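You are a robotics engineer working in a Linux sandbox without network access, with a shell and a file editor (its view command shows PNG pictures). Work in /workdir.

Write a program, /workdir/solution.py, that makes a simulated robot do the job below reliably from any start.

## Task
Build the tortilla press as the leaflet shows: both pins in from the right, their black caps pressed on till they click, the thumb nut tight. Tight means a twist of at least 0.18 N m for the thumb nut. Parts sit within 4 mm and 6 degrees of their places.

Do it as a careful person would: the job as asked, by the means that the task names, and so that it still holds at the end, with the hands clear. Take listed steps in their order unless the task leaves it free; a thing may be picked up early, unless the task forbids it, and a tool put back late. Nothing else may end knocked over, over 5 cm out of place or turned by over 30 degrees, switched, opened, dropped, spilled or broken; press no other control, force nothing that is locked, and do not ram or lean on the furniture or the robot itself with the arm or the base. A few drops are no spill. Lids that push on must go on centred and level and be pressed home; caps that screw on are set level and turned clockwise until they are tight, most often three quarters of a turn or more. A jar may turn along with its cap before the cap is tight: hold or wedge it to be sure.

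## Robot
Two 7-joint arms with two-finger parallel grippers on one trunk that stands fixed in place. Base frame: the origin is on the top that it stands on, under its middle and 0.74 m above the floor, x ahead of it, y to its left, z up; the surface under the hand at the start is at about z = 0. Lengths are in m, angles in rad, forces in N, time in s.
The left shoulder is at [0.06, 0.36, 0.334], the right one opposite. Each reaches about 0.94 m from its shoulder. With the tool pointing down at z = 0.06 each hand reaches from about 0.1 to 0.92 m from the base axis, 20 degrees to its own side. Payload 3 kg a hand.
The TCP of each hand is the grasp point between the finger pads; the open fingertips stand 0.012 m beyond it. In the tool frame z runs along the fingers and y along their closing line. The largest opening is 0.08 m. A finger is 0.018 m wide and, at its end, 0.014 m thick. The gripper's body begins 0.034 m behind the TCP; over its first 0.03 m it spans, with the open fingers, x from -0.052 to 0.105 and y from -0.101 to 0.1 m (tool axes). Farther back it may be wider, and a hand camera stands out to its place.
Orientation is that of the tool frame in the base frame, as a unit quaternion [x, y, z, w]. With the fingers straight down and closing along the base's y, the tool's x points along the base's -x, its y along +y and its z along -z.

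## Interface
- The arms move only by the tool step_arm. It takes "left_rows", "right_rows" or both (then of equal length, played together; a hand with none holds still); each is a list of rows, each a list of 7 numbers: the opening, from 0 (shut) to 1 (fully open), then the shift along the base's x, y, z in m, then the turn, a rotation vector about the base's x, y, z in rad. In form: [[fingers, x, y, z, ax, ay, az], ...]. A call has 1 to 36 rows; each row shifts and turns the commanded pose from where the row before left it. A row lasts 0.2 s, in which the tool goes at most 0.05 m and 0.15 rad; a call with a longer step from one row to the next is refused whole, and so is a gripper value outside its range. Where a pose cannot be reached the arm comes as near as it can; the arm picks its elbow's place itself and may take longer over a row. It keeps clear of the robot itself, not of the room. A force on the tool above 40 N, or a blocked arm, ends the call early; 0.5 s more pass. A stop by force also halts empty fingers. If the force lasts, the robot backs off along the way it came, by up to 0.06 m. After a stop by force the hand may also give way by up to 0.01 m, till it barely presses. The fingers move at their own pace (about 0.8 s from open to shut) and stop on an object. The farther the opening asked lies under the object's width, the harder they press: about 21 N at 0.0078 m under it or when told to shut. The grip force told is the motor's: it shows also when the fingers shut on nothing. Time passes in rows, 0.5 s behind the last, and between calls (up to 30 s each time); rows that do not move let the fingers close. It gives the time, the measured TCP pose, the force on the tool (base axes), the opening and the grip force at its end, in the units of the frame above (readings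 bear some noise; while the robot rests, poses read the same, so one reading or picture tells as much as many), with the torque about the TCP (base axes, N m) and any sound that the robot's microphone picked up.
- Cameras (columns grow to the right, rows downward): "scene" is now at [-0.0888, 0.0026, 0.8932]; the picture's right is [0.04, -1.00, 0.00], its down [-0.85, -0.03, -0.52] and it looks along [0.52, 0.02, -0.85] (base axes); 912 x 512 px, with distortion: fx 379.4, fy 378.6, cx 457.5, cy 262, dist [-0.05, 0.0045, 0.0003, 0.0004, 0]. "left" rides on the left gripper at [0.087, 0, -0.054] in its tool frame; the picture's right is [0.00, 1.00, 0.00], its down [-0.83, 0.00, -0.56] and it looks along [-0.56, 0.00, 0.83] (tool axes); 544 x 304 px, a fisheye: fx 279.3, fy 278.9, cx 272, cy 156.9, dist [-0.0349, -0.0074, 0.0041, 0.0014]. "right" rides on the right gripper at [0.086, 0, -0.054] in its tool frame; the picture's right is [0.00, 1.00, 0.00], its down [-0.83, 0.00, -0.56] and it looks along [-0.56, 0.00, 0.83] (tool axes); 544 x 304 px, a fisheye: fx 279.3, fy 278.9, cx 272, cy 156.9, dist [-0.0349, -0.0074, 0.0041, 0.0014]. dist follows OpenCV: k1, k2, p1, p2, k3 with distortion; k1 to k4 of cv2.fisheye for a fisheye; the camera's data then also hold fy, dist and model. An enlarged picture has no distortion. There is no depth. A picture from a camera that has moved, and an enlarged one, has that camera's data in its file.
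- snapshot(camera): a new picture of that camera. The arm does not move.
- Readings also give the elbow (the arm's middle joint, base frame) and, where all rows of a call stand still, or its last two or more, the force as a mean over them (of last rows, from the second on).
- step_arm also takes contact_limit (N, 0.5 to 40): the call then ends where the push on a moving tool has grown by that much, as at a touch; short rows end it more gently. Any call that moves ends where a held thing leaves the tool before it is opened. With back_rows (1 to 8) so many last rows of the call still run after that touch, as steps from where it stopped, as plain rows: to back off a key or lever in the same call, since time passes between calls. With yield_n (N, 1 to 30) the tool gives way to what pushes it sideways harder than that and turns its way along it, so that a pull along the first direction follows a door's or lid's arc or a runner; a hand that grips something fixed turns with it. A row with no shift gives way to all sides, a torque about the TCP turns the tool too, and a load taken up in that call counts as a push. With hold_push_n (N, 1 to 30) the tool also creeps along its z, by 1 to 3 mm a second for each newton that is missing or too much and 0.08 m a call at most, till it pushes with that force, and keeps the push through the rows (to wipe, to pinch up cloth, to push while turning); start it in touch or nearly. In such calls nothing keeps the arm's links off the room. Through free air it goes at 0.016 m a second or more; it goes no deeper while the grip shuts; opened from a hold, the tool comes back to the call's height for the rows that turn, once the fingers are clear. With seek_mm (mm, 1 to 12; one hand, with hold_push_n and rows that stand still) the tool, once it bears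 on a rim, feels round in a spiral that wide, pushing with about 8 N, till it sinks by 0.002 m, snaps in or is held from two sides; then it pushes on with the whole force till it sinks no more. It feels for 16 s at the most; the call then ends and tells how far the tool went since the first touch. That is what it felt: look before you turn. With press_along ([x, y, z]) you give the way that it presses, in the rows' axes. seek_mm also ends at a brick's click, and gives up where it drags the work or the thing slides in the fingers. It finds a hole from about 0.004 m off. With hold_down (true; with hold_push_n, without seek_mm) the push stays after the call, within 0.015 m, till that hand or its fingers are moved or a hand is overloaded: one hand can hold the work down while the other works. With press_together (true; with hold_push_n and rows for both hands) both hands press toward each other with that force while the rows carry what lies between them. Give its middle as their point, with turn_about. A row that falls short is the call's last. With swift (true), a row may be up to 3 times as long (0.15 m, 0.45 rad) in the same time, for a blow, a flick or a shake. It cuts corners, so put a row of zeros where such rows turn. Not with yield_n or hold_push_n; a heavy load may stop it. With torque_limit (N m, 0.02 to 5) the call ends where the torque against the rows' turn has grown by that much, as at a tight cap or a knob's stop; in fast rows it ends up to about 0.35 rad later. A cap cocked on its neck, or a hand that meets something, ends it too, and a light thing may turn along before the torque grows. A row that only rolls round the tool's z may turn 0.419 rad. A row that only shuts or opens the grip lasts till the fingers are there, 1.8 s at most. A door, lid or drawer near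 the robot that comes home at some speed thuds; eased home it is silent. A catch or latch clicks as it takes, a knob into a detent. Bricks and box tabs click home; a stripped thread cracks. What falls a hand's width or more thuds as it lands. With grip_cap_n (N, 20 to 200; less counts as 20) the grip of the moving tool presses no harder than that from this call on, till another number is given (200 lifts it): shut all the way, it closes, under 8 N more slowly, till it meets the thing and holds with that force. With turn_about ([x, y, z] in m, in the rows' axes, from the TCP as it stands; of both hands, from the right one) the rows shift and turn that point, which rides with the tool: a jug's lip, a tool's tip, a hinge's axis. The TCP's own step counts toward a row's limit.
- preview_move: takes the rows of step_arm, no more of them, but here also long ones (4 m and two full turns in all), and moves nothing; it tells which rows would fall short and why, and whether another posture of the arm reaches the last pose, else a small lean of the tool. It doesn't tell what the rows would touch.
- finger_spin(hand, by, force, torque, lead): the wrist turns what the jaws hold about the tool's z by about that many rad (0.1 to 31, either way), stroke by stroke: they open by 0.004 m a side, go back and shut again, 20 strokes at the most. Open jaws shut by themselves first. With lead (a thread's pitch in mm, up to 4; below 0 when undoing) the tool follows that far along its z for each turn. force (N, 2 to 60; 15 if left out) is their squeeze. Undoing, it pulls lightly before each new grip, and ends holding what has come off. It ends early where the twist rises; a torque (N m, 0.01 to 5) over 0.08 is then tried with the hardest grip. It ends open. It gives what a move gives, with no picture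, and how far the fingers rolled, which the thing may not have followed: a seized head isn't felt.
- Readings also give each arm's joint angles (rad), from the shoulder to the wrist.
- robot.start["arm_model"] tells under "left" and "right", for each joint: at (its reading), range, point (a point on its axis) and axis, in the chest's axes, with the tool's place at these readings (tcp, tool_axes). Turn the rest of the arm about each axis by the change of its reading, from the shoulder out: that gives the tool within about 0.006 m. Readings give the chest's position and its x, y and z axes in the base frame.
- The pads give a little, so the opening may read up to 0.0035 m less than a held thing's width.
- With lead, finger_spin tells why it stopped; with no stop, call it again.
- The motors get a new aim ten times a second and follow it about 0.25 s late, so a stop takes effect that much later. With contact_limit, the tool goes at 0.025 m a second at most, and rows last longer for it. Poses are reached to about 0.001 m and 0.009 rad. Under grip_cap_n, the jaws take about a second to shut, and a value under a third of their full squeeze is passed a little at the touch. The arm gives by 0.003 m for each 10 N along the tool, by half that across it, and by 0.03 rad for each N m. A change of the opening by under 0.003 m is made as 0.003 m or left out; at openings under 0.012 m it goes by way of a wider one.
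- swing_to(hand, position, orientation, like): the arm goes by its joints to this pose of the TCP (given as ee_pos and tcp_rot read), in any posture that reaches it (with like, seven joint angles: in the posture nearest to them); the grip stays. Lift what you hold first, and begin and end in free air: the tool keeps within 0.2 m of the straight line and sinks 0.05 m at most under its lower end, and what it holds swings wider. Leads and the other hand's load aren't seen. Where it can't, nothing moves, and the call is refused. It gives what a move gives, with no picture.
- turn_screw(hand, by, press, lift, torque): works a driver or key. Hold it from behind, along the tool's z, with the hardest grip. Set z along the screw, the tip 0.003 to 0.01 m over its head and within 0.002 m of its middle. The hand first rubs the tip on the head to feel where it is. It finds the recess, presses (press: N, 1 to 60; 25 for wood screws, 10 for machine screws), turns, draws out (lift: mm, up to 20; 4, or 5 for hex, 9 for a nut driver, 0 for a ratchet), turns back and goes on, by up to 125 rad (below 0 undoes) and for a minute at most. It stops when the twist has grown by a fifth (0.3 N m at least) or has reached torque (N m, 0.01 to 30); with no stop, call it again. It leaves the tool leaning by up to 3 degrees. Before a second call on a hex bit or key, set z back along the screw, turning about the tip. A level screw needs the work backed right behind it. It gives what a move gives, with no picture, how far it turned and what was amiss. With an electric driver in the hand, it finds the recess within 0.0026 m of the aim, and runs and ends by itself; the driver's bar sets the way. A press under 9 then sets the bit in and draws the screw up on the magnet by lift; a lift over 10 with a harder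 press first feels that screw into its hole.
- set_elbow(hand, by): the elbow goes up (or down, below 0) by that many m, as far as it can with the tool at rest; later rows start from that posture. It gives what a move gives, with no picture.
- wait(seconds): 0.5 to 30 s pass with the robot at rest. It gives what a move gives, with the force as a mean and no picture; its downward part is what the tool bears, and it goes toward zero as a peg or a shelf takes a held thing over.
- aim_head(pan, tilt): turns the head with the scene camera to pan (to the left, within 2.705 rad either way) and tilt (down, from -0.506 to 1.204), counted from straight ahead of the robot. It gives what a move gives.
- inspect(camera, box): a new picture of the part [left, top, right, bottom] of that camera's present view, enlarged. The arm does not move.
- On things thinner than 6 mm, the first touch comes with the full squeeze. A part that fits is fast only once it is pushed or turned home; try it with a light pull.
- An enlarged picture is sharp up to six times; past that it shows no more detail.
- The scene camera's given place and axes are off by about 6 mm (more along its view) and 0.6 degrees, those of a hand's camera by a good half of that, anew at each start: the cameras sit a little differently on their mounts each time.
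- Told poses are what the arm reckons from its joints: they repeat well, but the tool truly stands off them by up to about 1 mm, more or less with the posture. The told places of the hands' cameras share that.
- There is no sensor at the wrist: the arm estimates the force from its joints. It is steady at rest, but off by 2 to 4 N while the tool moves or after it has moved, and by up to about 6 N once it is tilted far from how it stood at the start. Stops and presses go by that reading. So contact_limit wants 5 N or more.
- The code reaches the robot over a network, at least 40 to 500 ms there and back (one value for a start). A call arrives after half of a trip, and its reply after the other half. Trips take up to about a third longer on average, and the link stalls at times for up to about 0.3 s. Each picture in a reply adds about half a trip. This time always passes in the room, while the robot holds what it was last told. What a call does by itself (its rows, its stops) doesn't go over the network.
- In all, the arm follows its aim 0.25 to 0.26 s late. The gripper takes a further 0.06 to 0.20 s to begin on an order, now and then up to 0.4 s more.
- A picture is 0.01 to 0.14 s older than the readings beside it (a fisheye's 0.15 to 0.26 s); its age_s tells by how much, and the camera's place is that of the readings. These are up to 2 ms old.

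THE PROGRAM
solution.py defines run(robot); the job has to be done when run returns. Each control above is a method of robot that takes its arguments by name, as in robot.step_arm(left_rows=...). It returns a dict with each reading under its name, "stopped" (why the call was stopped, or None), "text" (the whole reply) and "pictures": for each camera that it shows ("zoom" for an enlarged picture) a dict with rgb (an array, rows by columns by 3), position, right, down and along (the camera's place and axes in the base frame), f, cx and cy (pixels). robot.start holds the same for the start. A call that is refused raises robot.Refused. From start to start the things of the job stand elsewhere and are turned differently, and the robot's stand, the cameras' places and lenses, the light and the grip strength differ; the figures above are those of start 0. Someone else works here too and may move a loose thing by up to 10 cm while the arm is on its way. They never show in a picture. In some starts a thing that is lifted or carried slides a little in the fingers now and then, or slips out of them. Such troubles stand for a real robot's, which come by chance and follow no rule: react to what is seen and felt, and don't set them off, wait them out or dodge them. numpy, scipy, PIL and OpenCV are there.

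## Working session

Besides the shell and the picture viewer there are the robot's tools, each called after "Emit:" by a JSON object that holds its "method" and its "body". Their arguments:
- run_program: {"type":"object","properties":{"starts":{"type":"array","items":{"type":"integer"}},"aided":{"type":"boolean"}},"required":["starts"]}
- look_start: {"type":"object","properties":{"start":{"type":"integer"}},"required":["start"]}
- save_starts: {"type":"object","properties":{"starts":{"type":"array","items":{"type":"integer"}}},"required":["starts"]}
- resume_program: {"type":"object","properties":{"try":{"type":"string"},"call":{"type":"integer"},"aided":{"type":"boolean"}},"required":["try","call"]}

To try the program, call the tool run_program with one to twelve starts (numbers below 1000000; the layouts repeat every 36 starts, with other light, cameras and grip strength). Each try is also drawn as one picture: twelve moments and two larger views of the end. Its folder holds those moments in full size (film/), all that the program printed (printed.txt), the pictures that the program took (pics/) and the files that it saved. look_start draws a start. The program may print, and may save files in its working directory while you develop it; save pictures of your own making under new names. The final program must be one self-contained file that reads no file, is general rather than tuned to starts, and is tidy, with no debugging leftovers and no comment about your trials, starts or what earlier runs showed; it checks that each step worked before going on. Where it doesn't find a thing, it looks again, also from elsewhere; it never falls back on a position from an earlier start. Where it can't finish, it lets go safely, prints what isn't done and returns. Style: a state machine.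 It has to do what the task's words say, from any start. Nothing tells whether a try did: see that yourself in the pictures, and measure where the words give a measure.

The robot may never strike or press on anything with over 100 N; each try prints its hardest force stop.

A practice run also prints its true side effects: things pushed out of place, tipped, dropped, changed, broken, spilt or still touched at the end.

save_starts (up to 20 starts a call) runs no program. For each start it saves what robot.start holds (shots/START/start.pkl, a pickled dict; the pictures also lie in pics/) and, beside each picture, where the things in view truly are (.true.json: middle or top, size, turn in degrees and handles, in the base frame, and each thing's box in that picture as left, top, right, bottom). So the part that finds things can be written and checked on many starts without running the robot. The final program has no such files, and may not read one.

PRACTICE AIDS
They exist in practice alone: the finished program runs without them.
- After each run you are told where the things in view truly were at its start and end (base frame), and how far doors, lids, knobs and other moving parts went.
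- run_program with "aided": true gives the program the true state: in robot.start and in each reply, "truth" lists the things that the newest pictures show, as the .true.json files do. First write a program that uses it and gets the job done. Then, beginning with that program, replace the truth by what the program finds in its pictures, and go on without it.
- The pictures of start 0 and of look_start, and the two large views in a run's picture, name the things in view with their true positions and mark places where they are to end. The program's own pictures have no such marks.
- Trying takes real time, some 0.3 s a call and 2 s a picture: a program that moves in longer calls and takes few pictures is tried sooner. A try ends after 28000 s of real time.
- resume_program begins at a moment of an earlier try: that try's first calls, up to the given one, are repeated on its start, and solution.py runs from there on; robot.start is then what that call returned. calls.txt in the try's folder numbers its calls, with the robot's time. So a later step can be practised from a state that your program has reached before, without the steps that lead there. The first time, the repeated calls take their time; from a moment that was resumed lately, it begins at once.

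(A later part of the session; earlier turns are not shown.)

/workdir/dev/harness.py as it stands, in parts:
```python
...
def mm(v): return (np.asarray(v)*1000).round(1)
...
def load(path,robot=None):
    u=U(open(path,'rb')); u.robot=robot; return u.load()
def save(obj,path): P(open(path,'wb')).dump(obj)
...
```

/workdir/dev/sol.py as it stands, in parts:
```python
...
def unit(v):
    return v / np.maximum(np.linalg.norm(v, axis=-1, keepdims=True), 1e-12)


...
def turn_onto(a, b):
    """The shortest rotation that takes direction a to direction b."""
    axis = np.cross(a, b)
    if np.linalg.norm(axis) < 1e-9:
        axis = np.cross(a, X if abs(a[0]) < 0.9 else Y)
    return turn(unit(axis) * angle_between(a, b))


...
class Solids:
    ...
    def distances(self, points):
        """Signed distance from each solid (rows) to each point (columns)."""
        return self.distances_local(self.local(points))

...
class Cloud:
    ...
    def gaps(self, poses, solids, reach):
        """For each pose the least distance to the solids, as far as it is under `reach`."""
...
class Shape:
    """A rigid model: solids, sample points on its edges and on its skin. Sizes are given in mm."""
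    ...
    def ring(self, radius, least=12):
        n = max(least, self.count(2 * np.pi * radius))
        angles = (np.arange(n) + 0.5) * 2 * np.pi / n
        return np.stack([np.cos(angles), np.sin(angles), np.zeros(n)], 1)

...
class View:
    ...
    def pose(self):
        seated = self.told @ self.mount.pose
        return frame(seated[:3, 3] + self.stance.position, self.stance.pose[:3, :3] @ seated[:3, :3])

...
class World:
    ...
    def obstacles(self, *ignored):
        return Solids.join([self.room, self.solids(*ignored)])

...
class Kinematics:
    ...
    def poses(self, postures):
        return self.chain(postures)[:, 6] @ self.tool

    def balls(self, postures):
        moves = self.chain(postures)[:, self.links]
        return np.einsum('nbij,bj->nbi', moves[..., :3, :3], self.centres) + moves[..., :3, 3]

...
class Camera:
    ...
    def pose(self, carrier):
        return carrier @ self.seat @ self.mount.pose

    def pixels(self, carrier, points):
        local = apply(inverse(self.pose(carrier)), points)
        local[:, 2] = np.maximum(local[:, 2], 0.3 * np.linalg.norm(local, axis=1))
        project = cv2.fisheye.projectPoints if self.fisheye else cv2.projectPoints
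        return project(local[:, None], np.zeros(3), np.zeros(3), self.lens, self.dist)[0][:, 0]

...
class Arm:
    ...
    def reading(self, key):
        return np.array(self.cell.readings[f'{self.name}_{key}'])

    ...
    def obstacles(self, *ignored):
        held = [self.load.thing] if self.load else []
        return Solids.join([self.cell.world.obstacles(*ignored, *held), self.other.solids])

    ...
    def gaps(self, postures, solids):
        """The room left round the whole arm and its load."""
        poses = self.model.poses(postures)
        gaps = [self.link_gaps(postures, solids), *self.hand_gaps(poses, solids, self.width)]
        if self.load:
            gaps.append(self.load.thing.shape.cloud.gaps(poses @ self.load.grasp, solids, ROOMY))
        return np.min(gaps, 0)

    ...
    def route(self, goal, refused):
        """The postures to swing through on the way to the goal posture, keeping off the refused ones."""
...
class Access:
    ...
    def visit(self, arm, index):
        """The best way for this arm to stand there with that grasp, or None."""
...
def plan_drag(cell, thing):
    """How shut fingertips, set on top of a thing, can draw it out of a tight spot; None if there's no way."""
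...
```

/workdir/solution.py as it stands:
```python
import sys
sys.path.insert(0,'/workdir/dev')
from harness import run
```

```bash
cd /workdir; cat src/70_grasps.py
```

```text
# ---------------------------------------------------------------- planning how to take and to place

PAD_MIDDLE = 3.5 * MM
PAD = np.mgrid[-7.5:8, 0:1, -3.5:11].reshape(3, -1).T * MM
HAND_CORNERS = np.concatenate(HAND.hulls + [FINGER.hulls[0] * (1, 0, 1)])
HAND_PROBES = np.concatenate(HAND.hulls + [HAND.skin[::17, 0]])
FINGER_PROBES = np.concatenate(FINGER.hulls)
LENS = 0.087, 0, -0.054
HOVER = 60 * MM
RISE = 40 * MM
GOOD_GAP = 18 * MM
LAY_BY_COST, EASY_COST, FAIR_COST, DEAD_END = 1.5, 4.5, 12, 50
DRAG = 35 * MM

Grasp = namedtuple('Grasp', 'tool width cost family')
Visit = namedtuple('Visit', 'cost tool opening empty loaded')
Plan = namedtuple('Plan', 'cost arm grasp origin pick site place')


class Site(namedtuple('Site', 'pose way run tilt askew', defaults=(-Z, 4 * MM, 92 * DEG, 0.0))):
    """Where a thing is taken or put: it comes in along `way` over the last `run`, and the hand may lean by `tilt`
    at the most. A thing that lies `askew` to that pose by some angle is turned into it by the closing fingers."""

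    @property
    def entry(self):
        return frame(-self.way * self.run)

    @property
    def above(self):
        return frame(Z * RISE) @ self.entry

    def mouth(self, kind):
        """Where the thing's leading end is as it begins to go in."""
        lead = (kind.corners @ self.pose[:3, :3].T @ self.way).max()
        return self.pose[:3, 3] + self.way * (lead - self.run)


def backed(tool, length):
    """The tool pose drawn back along the fingers."""
    return tool @ frame(-Z * length)


def tool_axes(closing, approach):
    return np.array([np.cross(closing, approach), closing, approach]).T


@cache
def grasps_of(kind, spares):
    """Every way to take such a thing: the tool's pose in its frame, its width there, and a demerit."""
    grasps = []
    for number, hold in enumerate(hold for hold in kind.holds if spares or not hold.spare):
        signs = (1,) if kind.turned or len(kind.twins) > 1 and not hold.axis[2] else (1, -1)
        pitches = (0,) if kind.turned and hold.axis[2] else range(0, 360, 10)
        length = np.linalg.norm(hold.slide)
        slides = np.linspace(-1, 1, 2 * int(np.ceil(length / (12 * MM))) + 1) * (length > 0)
        for sign, pitch, slide, depth in itertools.product(signs, pitches, slides, np.arange(0, 10, 1.5) * MM):
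            closing = sign * hold.axis
            approach = turn(closing * pitch * DEG) @ (-X if closing[2] else -Z)
            tool = frame(hold.aim + slide * hold.slide - (PAD_MIDDLE + depth) * approach, tool_axes(closing, approach))
            touch = PAD[hold.covers(apply(tool, PAD))]
            span = np.linalg.norm(np.ptp(touch, axis=0)) if len(touch) else 0
            if span > 6.5 * MM:
                crowding = max(1 - kind.shape.solids.distances(apply(tool, [LENS])).min() / (30 * MM), 0)
                cost = 2 * max(1 - span / (15 * MM), 0) + depth / (16 * MM) + slide ** 2 * length / (50 * MM)
                cost += 3 * crowding + hold.spare
                grasps.append(Grasp(tool, hold.width, cost, (number, sign, pitch, round(slide * length / 0.03))))
    tools, solids = np.array([grasp.tool for grasp in grasps]), kind.shape.solids
    clear = HAND.cloud.gaps(tools, solids, GOOD_GAP) > 4 * MM
    for finger in range(2):
        poses = np.array([grasp.tool @ finger_poses(grasp.width + 2 * MM)[finger] for grasp in grasps])
        clear &= FINGER.cloud.gaps(poses, solids, MM) > 0.5 * MM
    return [grasp for grasp, ok in zip(grasps, clear) if ok]


def presses_of(kind):
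    """Ways to set the edge of the shut fingertips against the upper end of a turned thing."""
    end = frame(Z * kind.corners[:, 2].max())
    return [Grasp(end @ frame(rotation=tool_axes(side * Y, turn(Y * lean * DEG) @ X)) @ placed(-9 * side, 0, -12),
                  0.0, abs(lean - 30) / 20, (lean, side)) for lean in (20, 30, 40, 50) for side in (1, -1)]


def least_gaps(shape, paths, solids):
    """For each of several paths (columns) the least room round the shape at any of their poses (rows)."""
    paths = np.array(paths)
    return shape.cloud.gaps(paths.reshape(-1, 4, 4), solids, GOOD_GAP).reshape(paths.shape[:2]).min(0)


class Field:
    """Rough distances to some solids, laid out round a point for quick lookups."""

    PITCH, SIZE = 3 * MM, np.array([150, 150, 100])

    def __init__(self, solids, point):
        self.low = np.r_[point[:2] - self.PITCH * self.SIZE[:2] / 2, -2 * self.PITCH]
        self.distances = np.full(self.SIZE, GOOD_GAP, np.float32)
        for i, (pose, half) in enumerate(zip(solids.poses, solids.halves)):
            reach = np.abs(pose[:3, :3]) @ half + GOOD_GAP
            box = tuple(slice(a, b + 1) for a, b in zip(*self.cells(pose[:3, 3] + np.array([-reach, reach]))))
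            points = np.moveaxis(np.mgrid[box], 0, -1) * self.PITCH + self.low
            near = solids.pick([i]).distances(points.reshape(-1, 3)).reshape(points.shape[:3])
            self.distances[box] = np.minimum(self.distances[box], near)

    def cells(self, points):
        return np.clip((points - self.low) / self.PITCH + 0.5, 0, self.SIZE - 1).astype(np.int32)

    def gaps(self, poses, probes):
        """The least distance of the probes (shared, or a set for each pose) at each pose."""
        cells = self.cells(probes @ poses[:, :3, :3].transpose(0, 2, 1) + poses[:, None, :3, 3])
        return self.distances[cells[..., 0], cells[..., 1], cells[..., 2]].min(1)


class Access:
    """How a hand can stand at a site, for each grasp (rows) and each equal turn of the thing (columns).

    The other arm counts as parked unless its solids are given; `leeway` is taken off the room that is asked for."""

    def __init__(self, cell, thing, site, grasps, beside=None, leeway=0.0):
        self.cell, self.site, self.grasps, self.beside, self.leeway = cell, site, grasps, beside, leeway
        self.room, self.mouth = cell.world.obstacles(thing), site.mouth(thing.kind)
        self.turns = thing.kind.levelled(site.pose) @ thing.kind.symmetries
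        self.holds = np.array([grasp.tool for grasp in grasps])
        self.visits, self.refusals = {}, Counter()

    @cached_property
    def leans(self):
        """What the lean of the hand costs; infinite where it's too much or the hand is under the table."""
        heights = (self.turns[:, 2] @ self.holds).reshape(-1, 4)
        tilts = np.arccos(np.clip(-heights[:, 2], -1, 1))
        lowest = (heights[:, :3] @ HAND_CORNERS.T).min(1) + heights[:, 3]
        possible = (tilts < self.site.tilt) & (lowest > 0.5 * MM - self.leeway)
        return np.where(possible, 0.7 * tilts ** 2 + 2 * np.abs(heights[:, 1]), np.inf).reshape(len(self.holds), -1)

    @cached_property
    def hopes(self):
        """Rough costs: those of the lean and of the room round the hand."""
        field = Field(Solids.join([self.room] + [arm.model.keep_out for arm in self.cell.arms]), self.site.pose[:3, 3])
        hopes = self.leans.copy()
        for index, grasp in enumerate(self.grasps):
            possible = np.isfinite(hopes[index])
            if possible.any():
                tools = self.turns[possible] @ grasp.tool
                fingers = np.concatenate([apply(pose, FINGER_PROBES) for pose in finger_poses(grasp.width + 4 * MM)])
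                palm = field.gaps(tools, HAND_PROBES)
                free = (palm > -self.leeway) & (field.gaps(tools, fingers) > -MM - self.leeway)
                hopes[index, possible] += np.where(free, self.palm_cost(palm), np.inf)
        return hopes

    @staticmethod
    def palm_cost(gaps):
        return 1.2 * (1 - gaps / GOOD_GAP) + 1.5 * np.maximum(1 - gaps / (6 * MM), 0)

    def visit(self, arm, index):
        """The best way for this arm to stand there with that grasp, or None."""
        family = arm, self.grasps[index].family
        if (arm, index) not in self.visits and self.refusals[family] < 4:
            tools, costs, openings = self.fitting(arm, index)
            visit = self.visits[arm, index] = self.reaching(arm, tools, costs, openings) if len(tools) else None
            self.refusals[family] += 0 if visit else 2 if len(tools) else 0.5
        return self.visits.get((arm, index))

    def best(self, arm):
        """The best way for this arm to stand there with any of the grasps, or None."""
        visits = [visit._replace(cost=visit.cost + grasp.cost) for index, grasp in enumerate(self.grasps)
                  for visit in [self.visit(arm, index)] if visit]
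        return min(visits, key=lambda visit: visit.cost, default=None)

    def obstacles(self, arm):
        return Solids.join([self.room, self.beside or arm.other.parked])

    def fitting(self, arm, index):
        """The tool poses for that grasp in which the hand has room to come and go, their costs and openings."""
        grasp, site = self.grasps[index], self.site
        chosen = np.argsort(self.hopes[index])[:min(np.isfinite(self.hopes[index]).sum(), 24)]
        chosen = chosen[arm.model.may_reach(self.turns[chosen] @ grasp.tool)]
        tools, costs = self.turns[chosen] @ grasp.tool, self.leans[index, chosen]
        for shunned in self.cell.shunned:
            costs = costs + 3 * ((np.linalg.norm(tools[:, :3, 3] - shunned[:3, 3], axis=1) < 25 * MM)
                                 & (np.einsum('nij,ij->n', tools[:, :3, :3], shunned[:3, :3]) > 2.8))
        solids = Solids.join([self.obstacles(arm), arm.model.keep_out])
        empty = [backed(tools, HOVER * share) for share in (0, 0.2, 0.5, 1)]
        loaded = [(frame() + site.entry) / 2 @ tools, site.entry @ tools,
                  (site.entry + site.above) / 2 @ tools, site.above @ tools]
        palm = least_gaps(HAND, empty + loaded, solids)
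        shut = least_gaps(FINGER, [path @ finger for path in loaded for finger in finger_poses(grasp.width)], solids)
        openings = grasp.width + (np.array([16, 10, 6]) + 15 * site.askew) * MM * (grasp.width > 0)
        gaps = np.array([least_gaps(FINGER, [path @ finger for path in empty[:3] for finger in finger_poses(opening)],
                                    solids) for opening in openings])
        free = (np.minimum(gaps, shut) > 0.8 * MM - self.leeway) & (palm > 1.8 * MM - self.leeway)
        tight = np.where(free, np.maximum(1 - gaps / (4 * MM), 0), np.inf) + [[0], [0.2], [0.6]]
        keep = free.any(0)
        return tools[keep], (costs + self.palm_cost(palm) + tight.min(0))[keep], openings[tight.argmin(0)][keep]

    def reaching(self, arm, tools, costs, openings):
        """The best of the tool poses that the arm can reach and come to, or None."""
        room, above = self.obstacles(arm), self.site.above @ tools
        postures, strains = arm.postures(tools, room)
        ends = []
        for poses in (backed(tools, HOVER), above):
            end, reached = arm.model.solve(poses, postures, 8)
            strains = np.maximum(strains, np.where(reached, arm.strain(end, room), np.inf))
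            ends.append(end)
        costs = costs + strains + [not arm.camera.sees(pose, self.mouth, room) for pose in above]
        best = costs.argmin()
        if np.isinf(costs[best]):
            return None
        return Visit(costs[best], tools[best], openings[best], ends[0][best], ends[1][best])


def plan_transfer(start, end):
    """The best grasp that serves at both sites, or None."""
    grasps, best, found = start.grasps, None, 0
    hopes = [grasp.cost for grasp in grasps] + start.hopes.min(1) + end.hopes.min(1)
    arms = start.cell.arms_for((start.site.pose + end.site.pose)[:3, 3] / 2)
    for index in np.argsort(hopes):
        if np.isinf(hopes[index]) or best and (found > 8 or hopes[index] > best.cost - 0.5):
            break
        for arm in arms:
            pick = start.visit(arm, index)
            place = pick and end.visit(arm, index)
            if place:
                plan = Plan(grasps[index].cost + pick.cost + place.cost, arm, grasps[index],
                            start.site, pick, end.site, place)
                best, found = min(best or plan, plan, key=lambda p: p.cost), found + 1
                if plan.cost < hopes[index] + 1.5:
                    break
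    return best


def free_spots(world, thing, radius):
    """Level places with room for a thing of that radius: on each surface the best toward either side."""
    others = [other for other in world.things if other is not thing]
    rims = np.concatenate([apply(other.pose, other.shape.edges[:, 0]) for other in others])
    skin = np.concatenate([apply(other.pose, other.shape.skin[:, 0]) for other in others])
    grid = np.mgrid[0.34:0.7:0.005, -0.3:0.3:0.005, 0:1].reshape(3, -1).T
    solids = Solids.join([other.solids for other in others])
    tops = solids.poses[:, 2, 3] + solids.halves[:, 2]
    covered = (np.abs(solids.local(grid)[..., :2]) < solids.halves[:, None, :2]).all(2)
    firm = (solids.poses[:, 2, 2] > 0.999) & (solids.halves[:, :2].min(1) > 14.5 * MM)
    grid[:, 2] = (covered * (tops * firm)[:, None]).max(0)
    for seat in world.seats(TALL_POST) + world.seats(DOWEL):
        grid = grid[np.linalg.norm(grid[:, :2] - seat[:2, 3], axis=1) > 0.04]
    spots = {}
    for level in np.unique(grid[grid[:, 2] < 0.08, 2]):
        points = grid[grid[:, 2] == level]
        rim, wall = (cKDTree(things[:, :2]).query(points[:, :2])[0]
                     for things in (rims[rims[:, 2] > level - MM], skin[skin[:, 2] > level + 2 * MM]))
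        for side in (-1, 1):
            merits = np.minimum(wall, 0.07) - 0.3 * np.linalg.norm(points[:, :2] - (0.5, 0.2 * side), axis=1)
            merits[(rim < min(radius + 4 * MM, 0.05)) | (wall < radius + 12 * MM)] = -np.inf
            if np.isfinite(merits.max()):
                spots[level, merits.argmax()] = points[merits.argmax()]
    return list(spots.values())


def lay_bys(world, thing):
    """Sites where the thing could be put down for a while."""
    kind = thing.kind
    for up in kind.rests:
        rolls = kind.turned and not up[2]
        radius = np.linalg.norm(np.cross(kind.corners, up), axis=1).max() + 15 * MM * rolls
        for spot in free_spots(world, thing, radius):
            if np.linalg.norm(spot[:2] - thing.position[:2]) > 20 * MM:
                for yaw in (0,) if kind.turned and up[2] else (0, 90, 180, 270):
                    yield Site(kind.resting(up, spot, yaw * DEG))


def origin_of(world, thing):
    """The site where a thing lies; out of a seat it has to be drawn some way."""
    base = world.base.pose
    for step in STEPS:
        if step.kind is thing.kind and distance(base @ step.seat, thing.pose) < 12 * MM:
            return Site(thing.pose, base[:3, :3] @ step.way, step.run + 4 * MM)
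    seated = any(distance(seat, thing.pose) < 20 * MM for seat in world.seats(thing.kind))
    return Site(thing.pose, run=22 * MM) if seated else Site(thing.pose)


def skewed_origins(world, thing):
    """Sites at which the closing fingers would turn the thing: laid flat if it leans, tipped if it's small."""
    origin, kind, up = origin_of(world, thing), thing.kind, thing.pose[2, :3]
    face = np.round(up / np.abs(up).max() * 0.6)
    if not kind.turned and 8 * DEG < angle_between(face, up) < 30 * DEG:
        yield origin._replace(pose=thing.pose @ frame(rotation=turn_onto(face, up)), askew=angle_between(face, up))
    if kind.radius < 35 * MM and origin.run < 5 * MM:
        top = frame(thing.position + Z * max(thing.corners[:, 2].max() - thing.position[2] - 5 * MM, 0))
        for angle, heading in itertools.product(np.array([14, 28]) * DEG, np.arange(0, 360, 45) * DEG):
            tipping = top @ spin(turn(Z * heading) @ X, angle) @ inverse(top)
            yield origin._replace(pose=tipping @ thing.pose, askew=angle)


def plan_drag(cell, thing):
    """How shut fingertips, set on top of a thing, can draw it out of a tight spot; None if there's no way."""
    pose, skin = thing.kind.levelled(thing.pose), apply(thing.pose, thing.shape.skin[:, 0])
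    solids = cell.world.solids(thing)
    tops = solids.poses[:, 2, 3] + (np.abs(solids.poses[:, 2, :3]) * solids.halves).sum(1)
    under = (solids.distances(skin - 2 * MM * Z).min(1) < -MM) & (tops < thing.position[2])
    walls = solids.pick((tops > skin[:, 2].min() + 3 * MM) & ~under)
    ways = np.array([turn(Z * angle * DEG) @ X for angle in range(0, 360, 15)])
    gaps = np.array([thing.shape.cloud.gaps(np.array([shifted(thing.pose, way * DRAG * share) for way in ways]),
                                            walls, DRAG) for share in (0, 0.2, 0.6, 1)])
    merits = gaps.sum(0) + cell.random.uniform(0, 5 * MM, len(ways))
    merits -= np.maximum(np.abs(thing.position[:2] + DRAG * ways[:, :2] - (0.48, 0)) - (0.2, 0.42), 0).sum(1)
    central = np.linalg.norm(skin[:, :2] - thing.position[:2], axis=1) < 12 * MM
    top = np.r_[thing.position[:2], skin[central, 2].max() + 12 * MM]
    for index in np.argsort(-merits)[:6]:
        if gaps[:, index].min() > min(gaps[0, index], 0) - MM:
            way = ways[index]
            touches = [Grasp(inverse(pose) @ frame(top + way * aside * MM, turn(Z * yaw * DEG) @ turn(Y * np.pi)),
                             0.0, aside / 8, (yaw, aside)) for yaw in range(0, 360, 15) for aside in (0, 4, 7)]
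            access = Access(cell, thing, Site(shifted(pose, way * DRAG), way, DRAG, 20 * DEG), touches)
            for arm in cell.arms_for(thing.position):
                if visit := access.best(arm):
                    return arm, visit, way * DRAG
    return None


def plan_from(cell, thing, origin, site, beside, spares):
    """How to bring the thing to the site, or else to a lay-by from where it's easier; None if there's no way."""
    grasps = grasps_of(thing.kind, spares)
    demerits = np.array([grasp.cost for grasp in grasps])
    start, end = Access(cell, thing, origin, grasps), Access(cell, thing, site, grasps, beside)
    best = plan_transfer(start, end)
    if best and best.cost < EASY_COST or np.isinf(start.hopes).all():
        return best

    def hope(stop):
        return sum((demerits + stop.leans.min(1) + access.hopes.min(1)).min() for access in (start, end))

    stops = [Access(cell, thing, lay_by, grasps) for lay_by in lay_bys(cell.world, thing)]
    found = 0
    for stop in sorted(stops, key=hope):
        if found > 3 or hope(stop) + LAY_BY_COST >= (best.cost if best else np.inf):
            break
        first = plan_transfer(start, stop)
        second = first and plan_transfer(stop, end)
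        if first:
            cost = max(first.cost, second.cost) + 0.3 * min(first.cost, second.cost) if second else first.cost + DEAD_END
            plan = first._replace(cost=cost + LAY_BY_COST)
            best, found = min(best or plan, plan, key=lambda p: p.cost), found + bool(second)
    return best


def plan_move(cell, thing, site, beside=None):
    """The best way to bring the thing to the site, with unusual grasps only where the usual ones won't do."""
    origin, best = origin_of(cell.world, thing), None
    options = [(origin, False), (origin, True), *((skewed, False) for skewed in skewed_origins(cell.world, thing))]
    for start, spares in options:
        if best and best.cost < FAIR_COST:
            break
        if plan := plan_from(cell, thing, start, site, beside, spares):
            plan = plan._replace(cost=plan.cost + 4 * start.askew)
            best = min(best or plan, plan, key=lambda p: p.cost)
    return best
```

```bash
cd /workdir/dev; cat > t52.py <<'E'
from harness import *
job,name=load('../runs/034_start30/ck/0326_recover.pkl'); a=job.arm
print(a.posture, mm(a.pose[:3,3]), a.pose[:3,:3], a.reading('elbow'))
b=a.model.balls(a.posture)[0]; so=a.obstacles()
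for c,r,l in zip(b,a.model.radii,a.model.links):
    d=so.distances(c[None])[:,0]; print(l,mm(c),int(r*1000),'gap',mm(d.min()-r),mm(so.poses[d.argmin(),:3,3]),'own',mm(a.model.column.distances(c[None]).min()-r))
print(job.risked is not None and job.risked)
j0,_=load('../runs/034_start30/ck/0324_drag.pkl'); print(j0.arm.posture, j0.cell.left.posture)
for t in job.world.things: print(t.kind.name,mm(t.position),end='; ')
print(a.model.low,a.model.high)
E
python3 t52.py; grep "^ *32[5-7]" ../runs/034_start30/calls.txt | cut -c1-400; ls ../runs/034_start30/film
```

```text
[ 1.75  0.02 -2.07  2.83 -2.5  -0.07 -1.23] [329.9 389.3  95.8] [[ 0.93 -0.26  0.26]
 [-0.28 -0.96  0.06]
 [ 0.23 -0.12 -0.96]] [0.14 0.38 0.65]
1 [ 59.7 358.3 444.5] 62 gap 127.7 [450. 624. 750.] own -17.5
1 [ 59.5 357.2 507.7] 62 gap 128.8 [450. 624. 750.] own 45.7
1 [ 59.3 356.2 570.9] 62 gap 129.8 [450. 624. 750.] own 108.9
2 [156.2 324.  649.7] 57 gap 167.0 [450. 624. 750.] own 195.4
2 [137.3 380.9 650.6] 57 gap 110.1 [450. 624. 750.] own 193.9
2 [118.3 437.8 651.5] 57 gap 53.2 [450. 624. 750.] own 196.4
3 [227.6 411.5 625.6] 60 gap 76.5 [450. 624. 750.] own 190.7
3 [242.4 417.2 578.2] 60 gap 70.8 [450. 624. 750.] own 157.7
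3 [260.2 424.  521.3] 60 gap 64.0 [450. 624. 750.] own 128.4
4 [307.7 402.3 491.4] 52 gap 93.7 [450. 624. 750.] own 154.6
4 [346.3 390.5 449.3] 38 gap 119.5 [450. 624. 750.] own 189.3
4 [369.1 390.3 403.6] 38 gap 119.7 [450. 624. 750.] own 206.6
4 [384.9 405.3 326. ] 57 gap 85.7 [450. 624. 750.] own 205.0
4 [357.1 425.7 319.8] 57 gap 65.3 [450. 624. 750.] own 181.3
5 [325.5 449.  312.7] 55 gap 44.0 [450. 624. 750.] own 158.9
5 [301.1 413.4 304.1] 55 gap 79.6 [450. 624. 750.] own 125.9
5 [278.1 378.  290.8] 57 gap 113.0 [450. 624. 750.] own 95.8
5 [267.8 375.8 329.4] 55 gap 117.2 [450. 624. 750.] own 87.4
[[ 0.87 -0.5  -0.    0.26]
 [-0.5  -0.87 -0.    0.35]
 [-0.    0.   -1.    0.03]
 [ 0.    0.    0.    1.  ]]
[ 0.45 -0.39 -0.03  2.93 -0.17  0.96 -3.38] [ 0.45 -0.39 -0.03  2.93 -0.17  0.96 -3.38]
base [479.3  24.2   0.3]; leaflet [293.8  22.9  -0. ]; pin board [489.5 284.2  -0.1]; post board [ 478.3 -221.9    0. ]; long pin [581.3  23.9  42.5]; short pin [564.4 256.2  21.9]; tall post [381.5  47.8  73.3]; tall post [381.    0.6  73.4]; plate [503.9  24.7  42.2]; lever [479.2 240.7  16.9]; red grip [411.5 146.   20.9]; thumb nut [370.4 435.1   9.9]; short post [580.7 -43.5  46.4]; cap [580.9 -67.4  42.5]; cap [ 602.1 -290.6   15. ]; dowel [487.6  62.6  75.7]; short post [581.5  91.8  46.5]; dowel [487.6 -13.3  76.4]; block [223.  348.9   7.1]; [-2.86 -1.73 -2.86  0.1  -2.86 -0.58 -3.65] [2.86 1.73 2.86 3.04 2.86 3.12 2.08]
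325 624.9 s step_arm
326 629.9 s swing_to
327 634.7 s swing_to
00_0s.png
01_38s.png
02_99s.png
03_145s.png
04_205s.png
05_292s.png
06_433s.png
07_608s.png
08_837s.png
09_982s.png
10_1151s.png
11_1336s.png
```

```bash
cd /workdir; ls runs/034_start30/ | tr '\n' ' '; ls runs/034_start30/pics | head -3; python3 - <<'E'
from PIL import Image
import glob
fs=['runs/034_start30/film/07_608s.png','runs/034_start30/film/08_837s.png','runs/034_start27/film/'+sorted(__import__('os').listdir('runs/034_start27/film'))[6]]
ims=[Image.open(f).convert('RGB') for f in fs]; print([i.size for i in ims],fs)
ims.append(Image.open(glob.glob('runs/034_start30/pics/000_scene.png')[0]).convert('RGB') if glob.glob('runs/034_start30/pics/000_scene.png') else ims[0])
W=800; c=Image.new('RGB',(2*W,1100))
for k,i in enumerate(ims): c.paste(i.resize((W,int(i.height*W/i.width))),((k%2)*W,(k//2)*550))
c.save('v/a.png')
E
```

```text
calls.txt ck film film.png fits log.txt ov pics printed.txt solution.py 000_left.json
000_left.png
000_right.json
[(640, 400), (640, 400), (640, 400)] ['runs/034_start30/film/07_608s.png', 'runs/034_start30/film/08_837s.png', 'runs/034_start27/film/06_385s.png']
```

View /workdir/v/a.png

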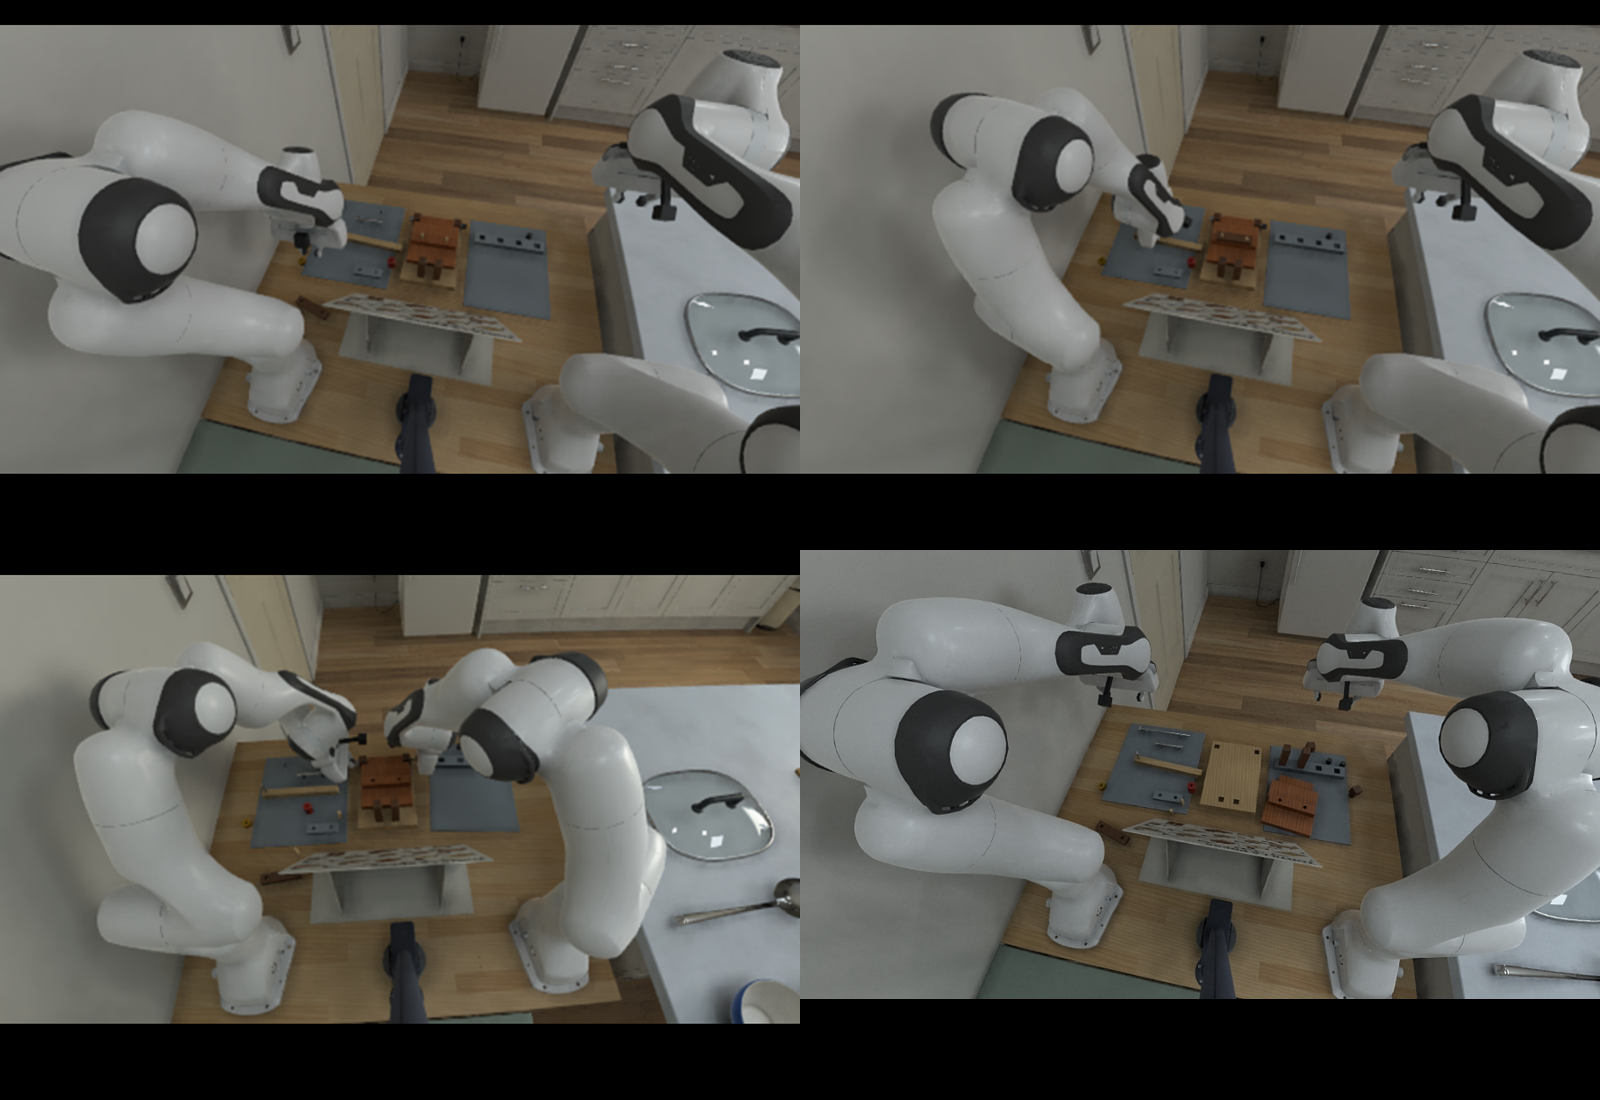

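```bash
cd /workdir/dev; cat > t52.py <<'E'
from harness import *
job,name=load('../runs/034_start30/ck/0326_recover.pkl'); stop=job.arm.posture
j0,_=load('../runs/034_start30/ck/0324_drag.pkl'); a,visit,shift=plan_drag(j0.cell,j0.part)
print('start',a.posture,'\ngoal',visit.loaded,'\nstop',stop)
r=a.route(visit.loaded,[]); print(np.array(r))
print((stop-a.posture)/(r[0]-a.posture))
P=np.linspace(a.posture,r[0],21); b=a.model.balls(P)
ext=b[...,1]+a.model.radii
for p,e,g in zip(P,ext,a.gaps(P,a.obstacles())): print(p,mm(e.max()),e.argmin(),e.argmax(),mm(g),mm(a.model.poses(p)[0][:3,3]))
print(job.cell.readings['text'])
E
python3 t52.py
```

```text
start [ 0.45 -0.39 -0.03  2.93 -0.17  0.96 -3.38] 
goal [ 0.44  0.1  -0.55  2.92 -2.78 -0.15 -0.98] 
stop [ 1.75  0.02 -2.07  2.83 -2.5  -0.07 -1.23]
[[ 2.06  0.07 -2.45  2.84 -2.61 -0.17 -1.13]
 [ 0.44  0.1  -0.55  2.92 -2.78 -0.15 -0.98]]
[0.81 0.89 0.85 1.1  0.96 0.91 0.96]
[ 0.45 -0.39 -0.03  2.93 -0.17  0.96 -3.38] 492.8 17 5 30.0 [296.2 275.9 162.3]
[ 0.53 -0.37 -0.15  2.93 -0.3   0.91 -3.27] 501.8 17 5 30.0 [312.2 281.9 158. ]
[ 0.61 -0.34 -0.27  2.92 -0.42  0.85 -3.15] 509.2 17 5 30.0 [327.1 287.2 152.8]
[ 0.69 -0.32 -0.39  2.92 -0.54  0.79 -3.04] 515.2 17 5 30.0 [340.8 291.8 147. ]
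[ 0.77 -0.3  -0.51  2.91 -0.66  0.74 -2.93] 519.9 17 5 28.1 [353.1 295.9 140.6]
[ 0.85 -0.27 -0.63  2.91 -0.78  0.68 -2.82] 523.2 17 5 24.8 [363.8 299.6 133.8]
[ 0.93 -0.25 -0.75  2.9  -0.91  0.62 -2.71] 525.3 17 5 22.7 [372.7 303.  127. ]
[ 1.01 -0.23 -0.87  2.9  -1.03  0.57 -2.59] 526.2 17 5 21.8 [379.7 306.3 120.2]
[ 1.09 -0.21 -0.99  2.9  -1.15  0.51 -2.48] 526.1 17 5 21.9 [384.8 309.6 113.6]
[ 1.17 -0.18 -1.12  2.89 -1.27  0.45 -2.37] 525.1 17 5 22.9 [388.  313.1 107.4]
[ 1.25 -0.16 -1.24  2.89 -1.39  0.39 -2.26] 523.3 17 5 24.7 [389.1 316.9 101.9]
[ 1.33 -0.14 -1.36  2.88 -1.51  0.34 -2.14] 520.7 17 5 27.3 [388.3 321.3  97.1]
[ 1.41 -0.11 -1.48  2.88 -1.64  0.28 -2.03] 517.6 17 5 30.0 [385.6 326.4  93.3]
[ 1.49 -0.09 -1.6   2.87 -1.76  0.22 -1.92] 513.9 17 5 30.0 [381.  332.3  90.5]
[ 1.57 -0.07 -1.72  2.87 -1.88  0.17 -1.81] 509.9 17 5 30.0 [374.7 339.2  88.9]
[ 1.66 -0.05 -1.84  2.86 -2.    0.11 -1.69] 505.5 17 5 30.0 [366.7 347.1  88.5]
[ 1.74 -0.02 -1.96  2.86 -2.12  0.05 -1.58] 501.1 3 5 30.0 [357.2 356.1  89.5]
[ 1.82  0.   -2.08  2.85 -2.24 -0.   -1.47] 496.6 3 5 30.0 [346.2 366.4  91.8]
[ 1.9   0.02 -2.2   2.85 -2.37 -0.06 -1.36] 498.1 3 14 30.0 [334.  377.8  95.5]
[ 1.98  0.05 -2.32  2.84 -2.49 -0.12 -1.25] 509.4 3 14 30.0 [320.7 390.5 100.5]
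[ 2.06  0.07 -2.45  2.84 -2.61 -0.17 -1.13] 520.5 3 14 27.5 [306.3 404.4 106.9]
t: 629.9
left_ee_pos: [0.3299, 0.3893, 0.0958]
left_tcp_rot: [0.982, -0.136, 0.125, -0.046]
left_ft_force: [0.4, 0.5, 0.0]
left_wrist_torque: [-0.1, 0.03, -0.03]
left_gripper_width: 0.0
left_grasp_force: 15.2
left_joint angles: [1.751, 0.017, -2.073, 2.827, -2.501, -0.072, -1.229]
left_elbow: [0.137, 0.3807, 0.6509]
right_ee_pos: [0.4198, -0.36, 0.4201]
right_tcp_rot: [0.001, 1.0, 0.002, 0.0]
right_ft_force: [-0.2, 0.7, 0.4]
right_wrist_torque: [0.04, 0.02, -0.09]
right_gripper_width: 0.0342
right_grasp_force: 0.0
right_joint angles: [-0.002, -0.634, 0.0, 2.442, 0.003, 1.333, 0.0]
right_elbow: [-0.061, -0.3599, 0.6379]
the left forearm leant on something, up to 28 N
chest position: [0.0, 0.0002, 0.3339]
chest axes: [[1.0, 0.0, 0.0], [0.0, 1.0, 0.0], [0.0, 0.0, 1.0]]
head pan, tilt: [0.182, 1.019]
stops so far: 1
stopped (left hand): the arm was blocked; the commanded pose is now the measured one
```

```bash
cd /workdir/dev; cat > t53.py <<'E'
from harness import *
import glob
from PIL import Image
job,name=load('../runs/034_start30/ck/0326_recover.pkl'); cell=job.cell
st=pickle.load(open(sorted(glob.glob('../shots/30/start.pkl'))[0],'rb'))
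def draw(rgb,postures):
    im=np.ascontiguousarray(rgb).copy(); S=1.7; im=cv2.resize(im,None,fx=S,fy=S)
    eye=cell.head.pose(np.eye(4))[:3,3]
    for a,p in zip(cell.arms,postures):
        for c,r,l in zip(a.model.balls(p)[0],a.model.radii,a.model.links):
            n=unit(c-eye); ring=Shape(1).ring(0,40)@turn_onto(Z,n).T*r+c
            px=cell.head.pixels(np.eye(4),ring)*S
            cv2.polylines(im,[px.astype(np.int32)],True,[(255,0,0),(0,255,0),(0,0,255),(255,255,0),(255,0,255)][l-1],1)
    return im
im=draw(st['pictures']['scene']['rgb'],[np.array(st[a.name+'_joint angles']) for a in cell.arms])
cv2.imwrite('../v/a.png',im[...,::-1])
for a in cell.arms: print(a.model.axes, mm(a.model.points))
E
python3 t53.py
```

```text
[[ 0.    0.   -1.  ]
 [ 0.04  1.    0.  ]
 [ 0.26 -0.01 -0.96]
 [ 0.04  1.    0.  ]
 [-0.81  0.03  0.58]
 [ 0.04  1.    0.  ]
 [ 0.   -0.    1.  ]] [[ 60.  360.2 333.9]
 [ 60.  360.2 333.9]
 [-23.2 363.4 638.8]
 [ 56.3 360.2 660.5]
 [416.5 345.9 504.7]
 [416.5 345.9 504.7]
 [504.4 342.5 397.6]]
[[ 0.    0.    1.  ]
 [-0.15  0.99  0.  ]
 [ 0.23  0.03  0.97]
 [-0.22  0.98  0.02]
 [ 0.78  0.18 -0.6 ]
 [-0.23  0.97  0.  ]
 [-0.    0.   -1.  ]] [[  60.  -359.8  333.9]
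 [  60.  -359.8  333.9]
 [ 132.7 -349.1  641.3]
 [ 210.9 -331.3  622.1]
 [ 558.7 -250.7  458.4]
 [ 558.7 -250.7  458.4]
 [ 644.3 -230.5  351.4]]
```

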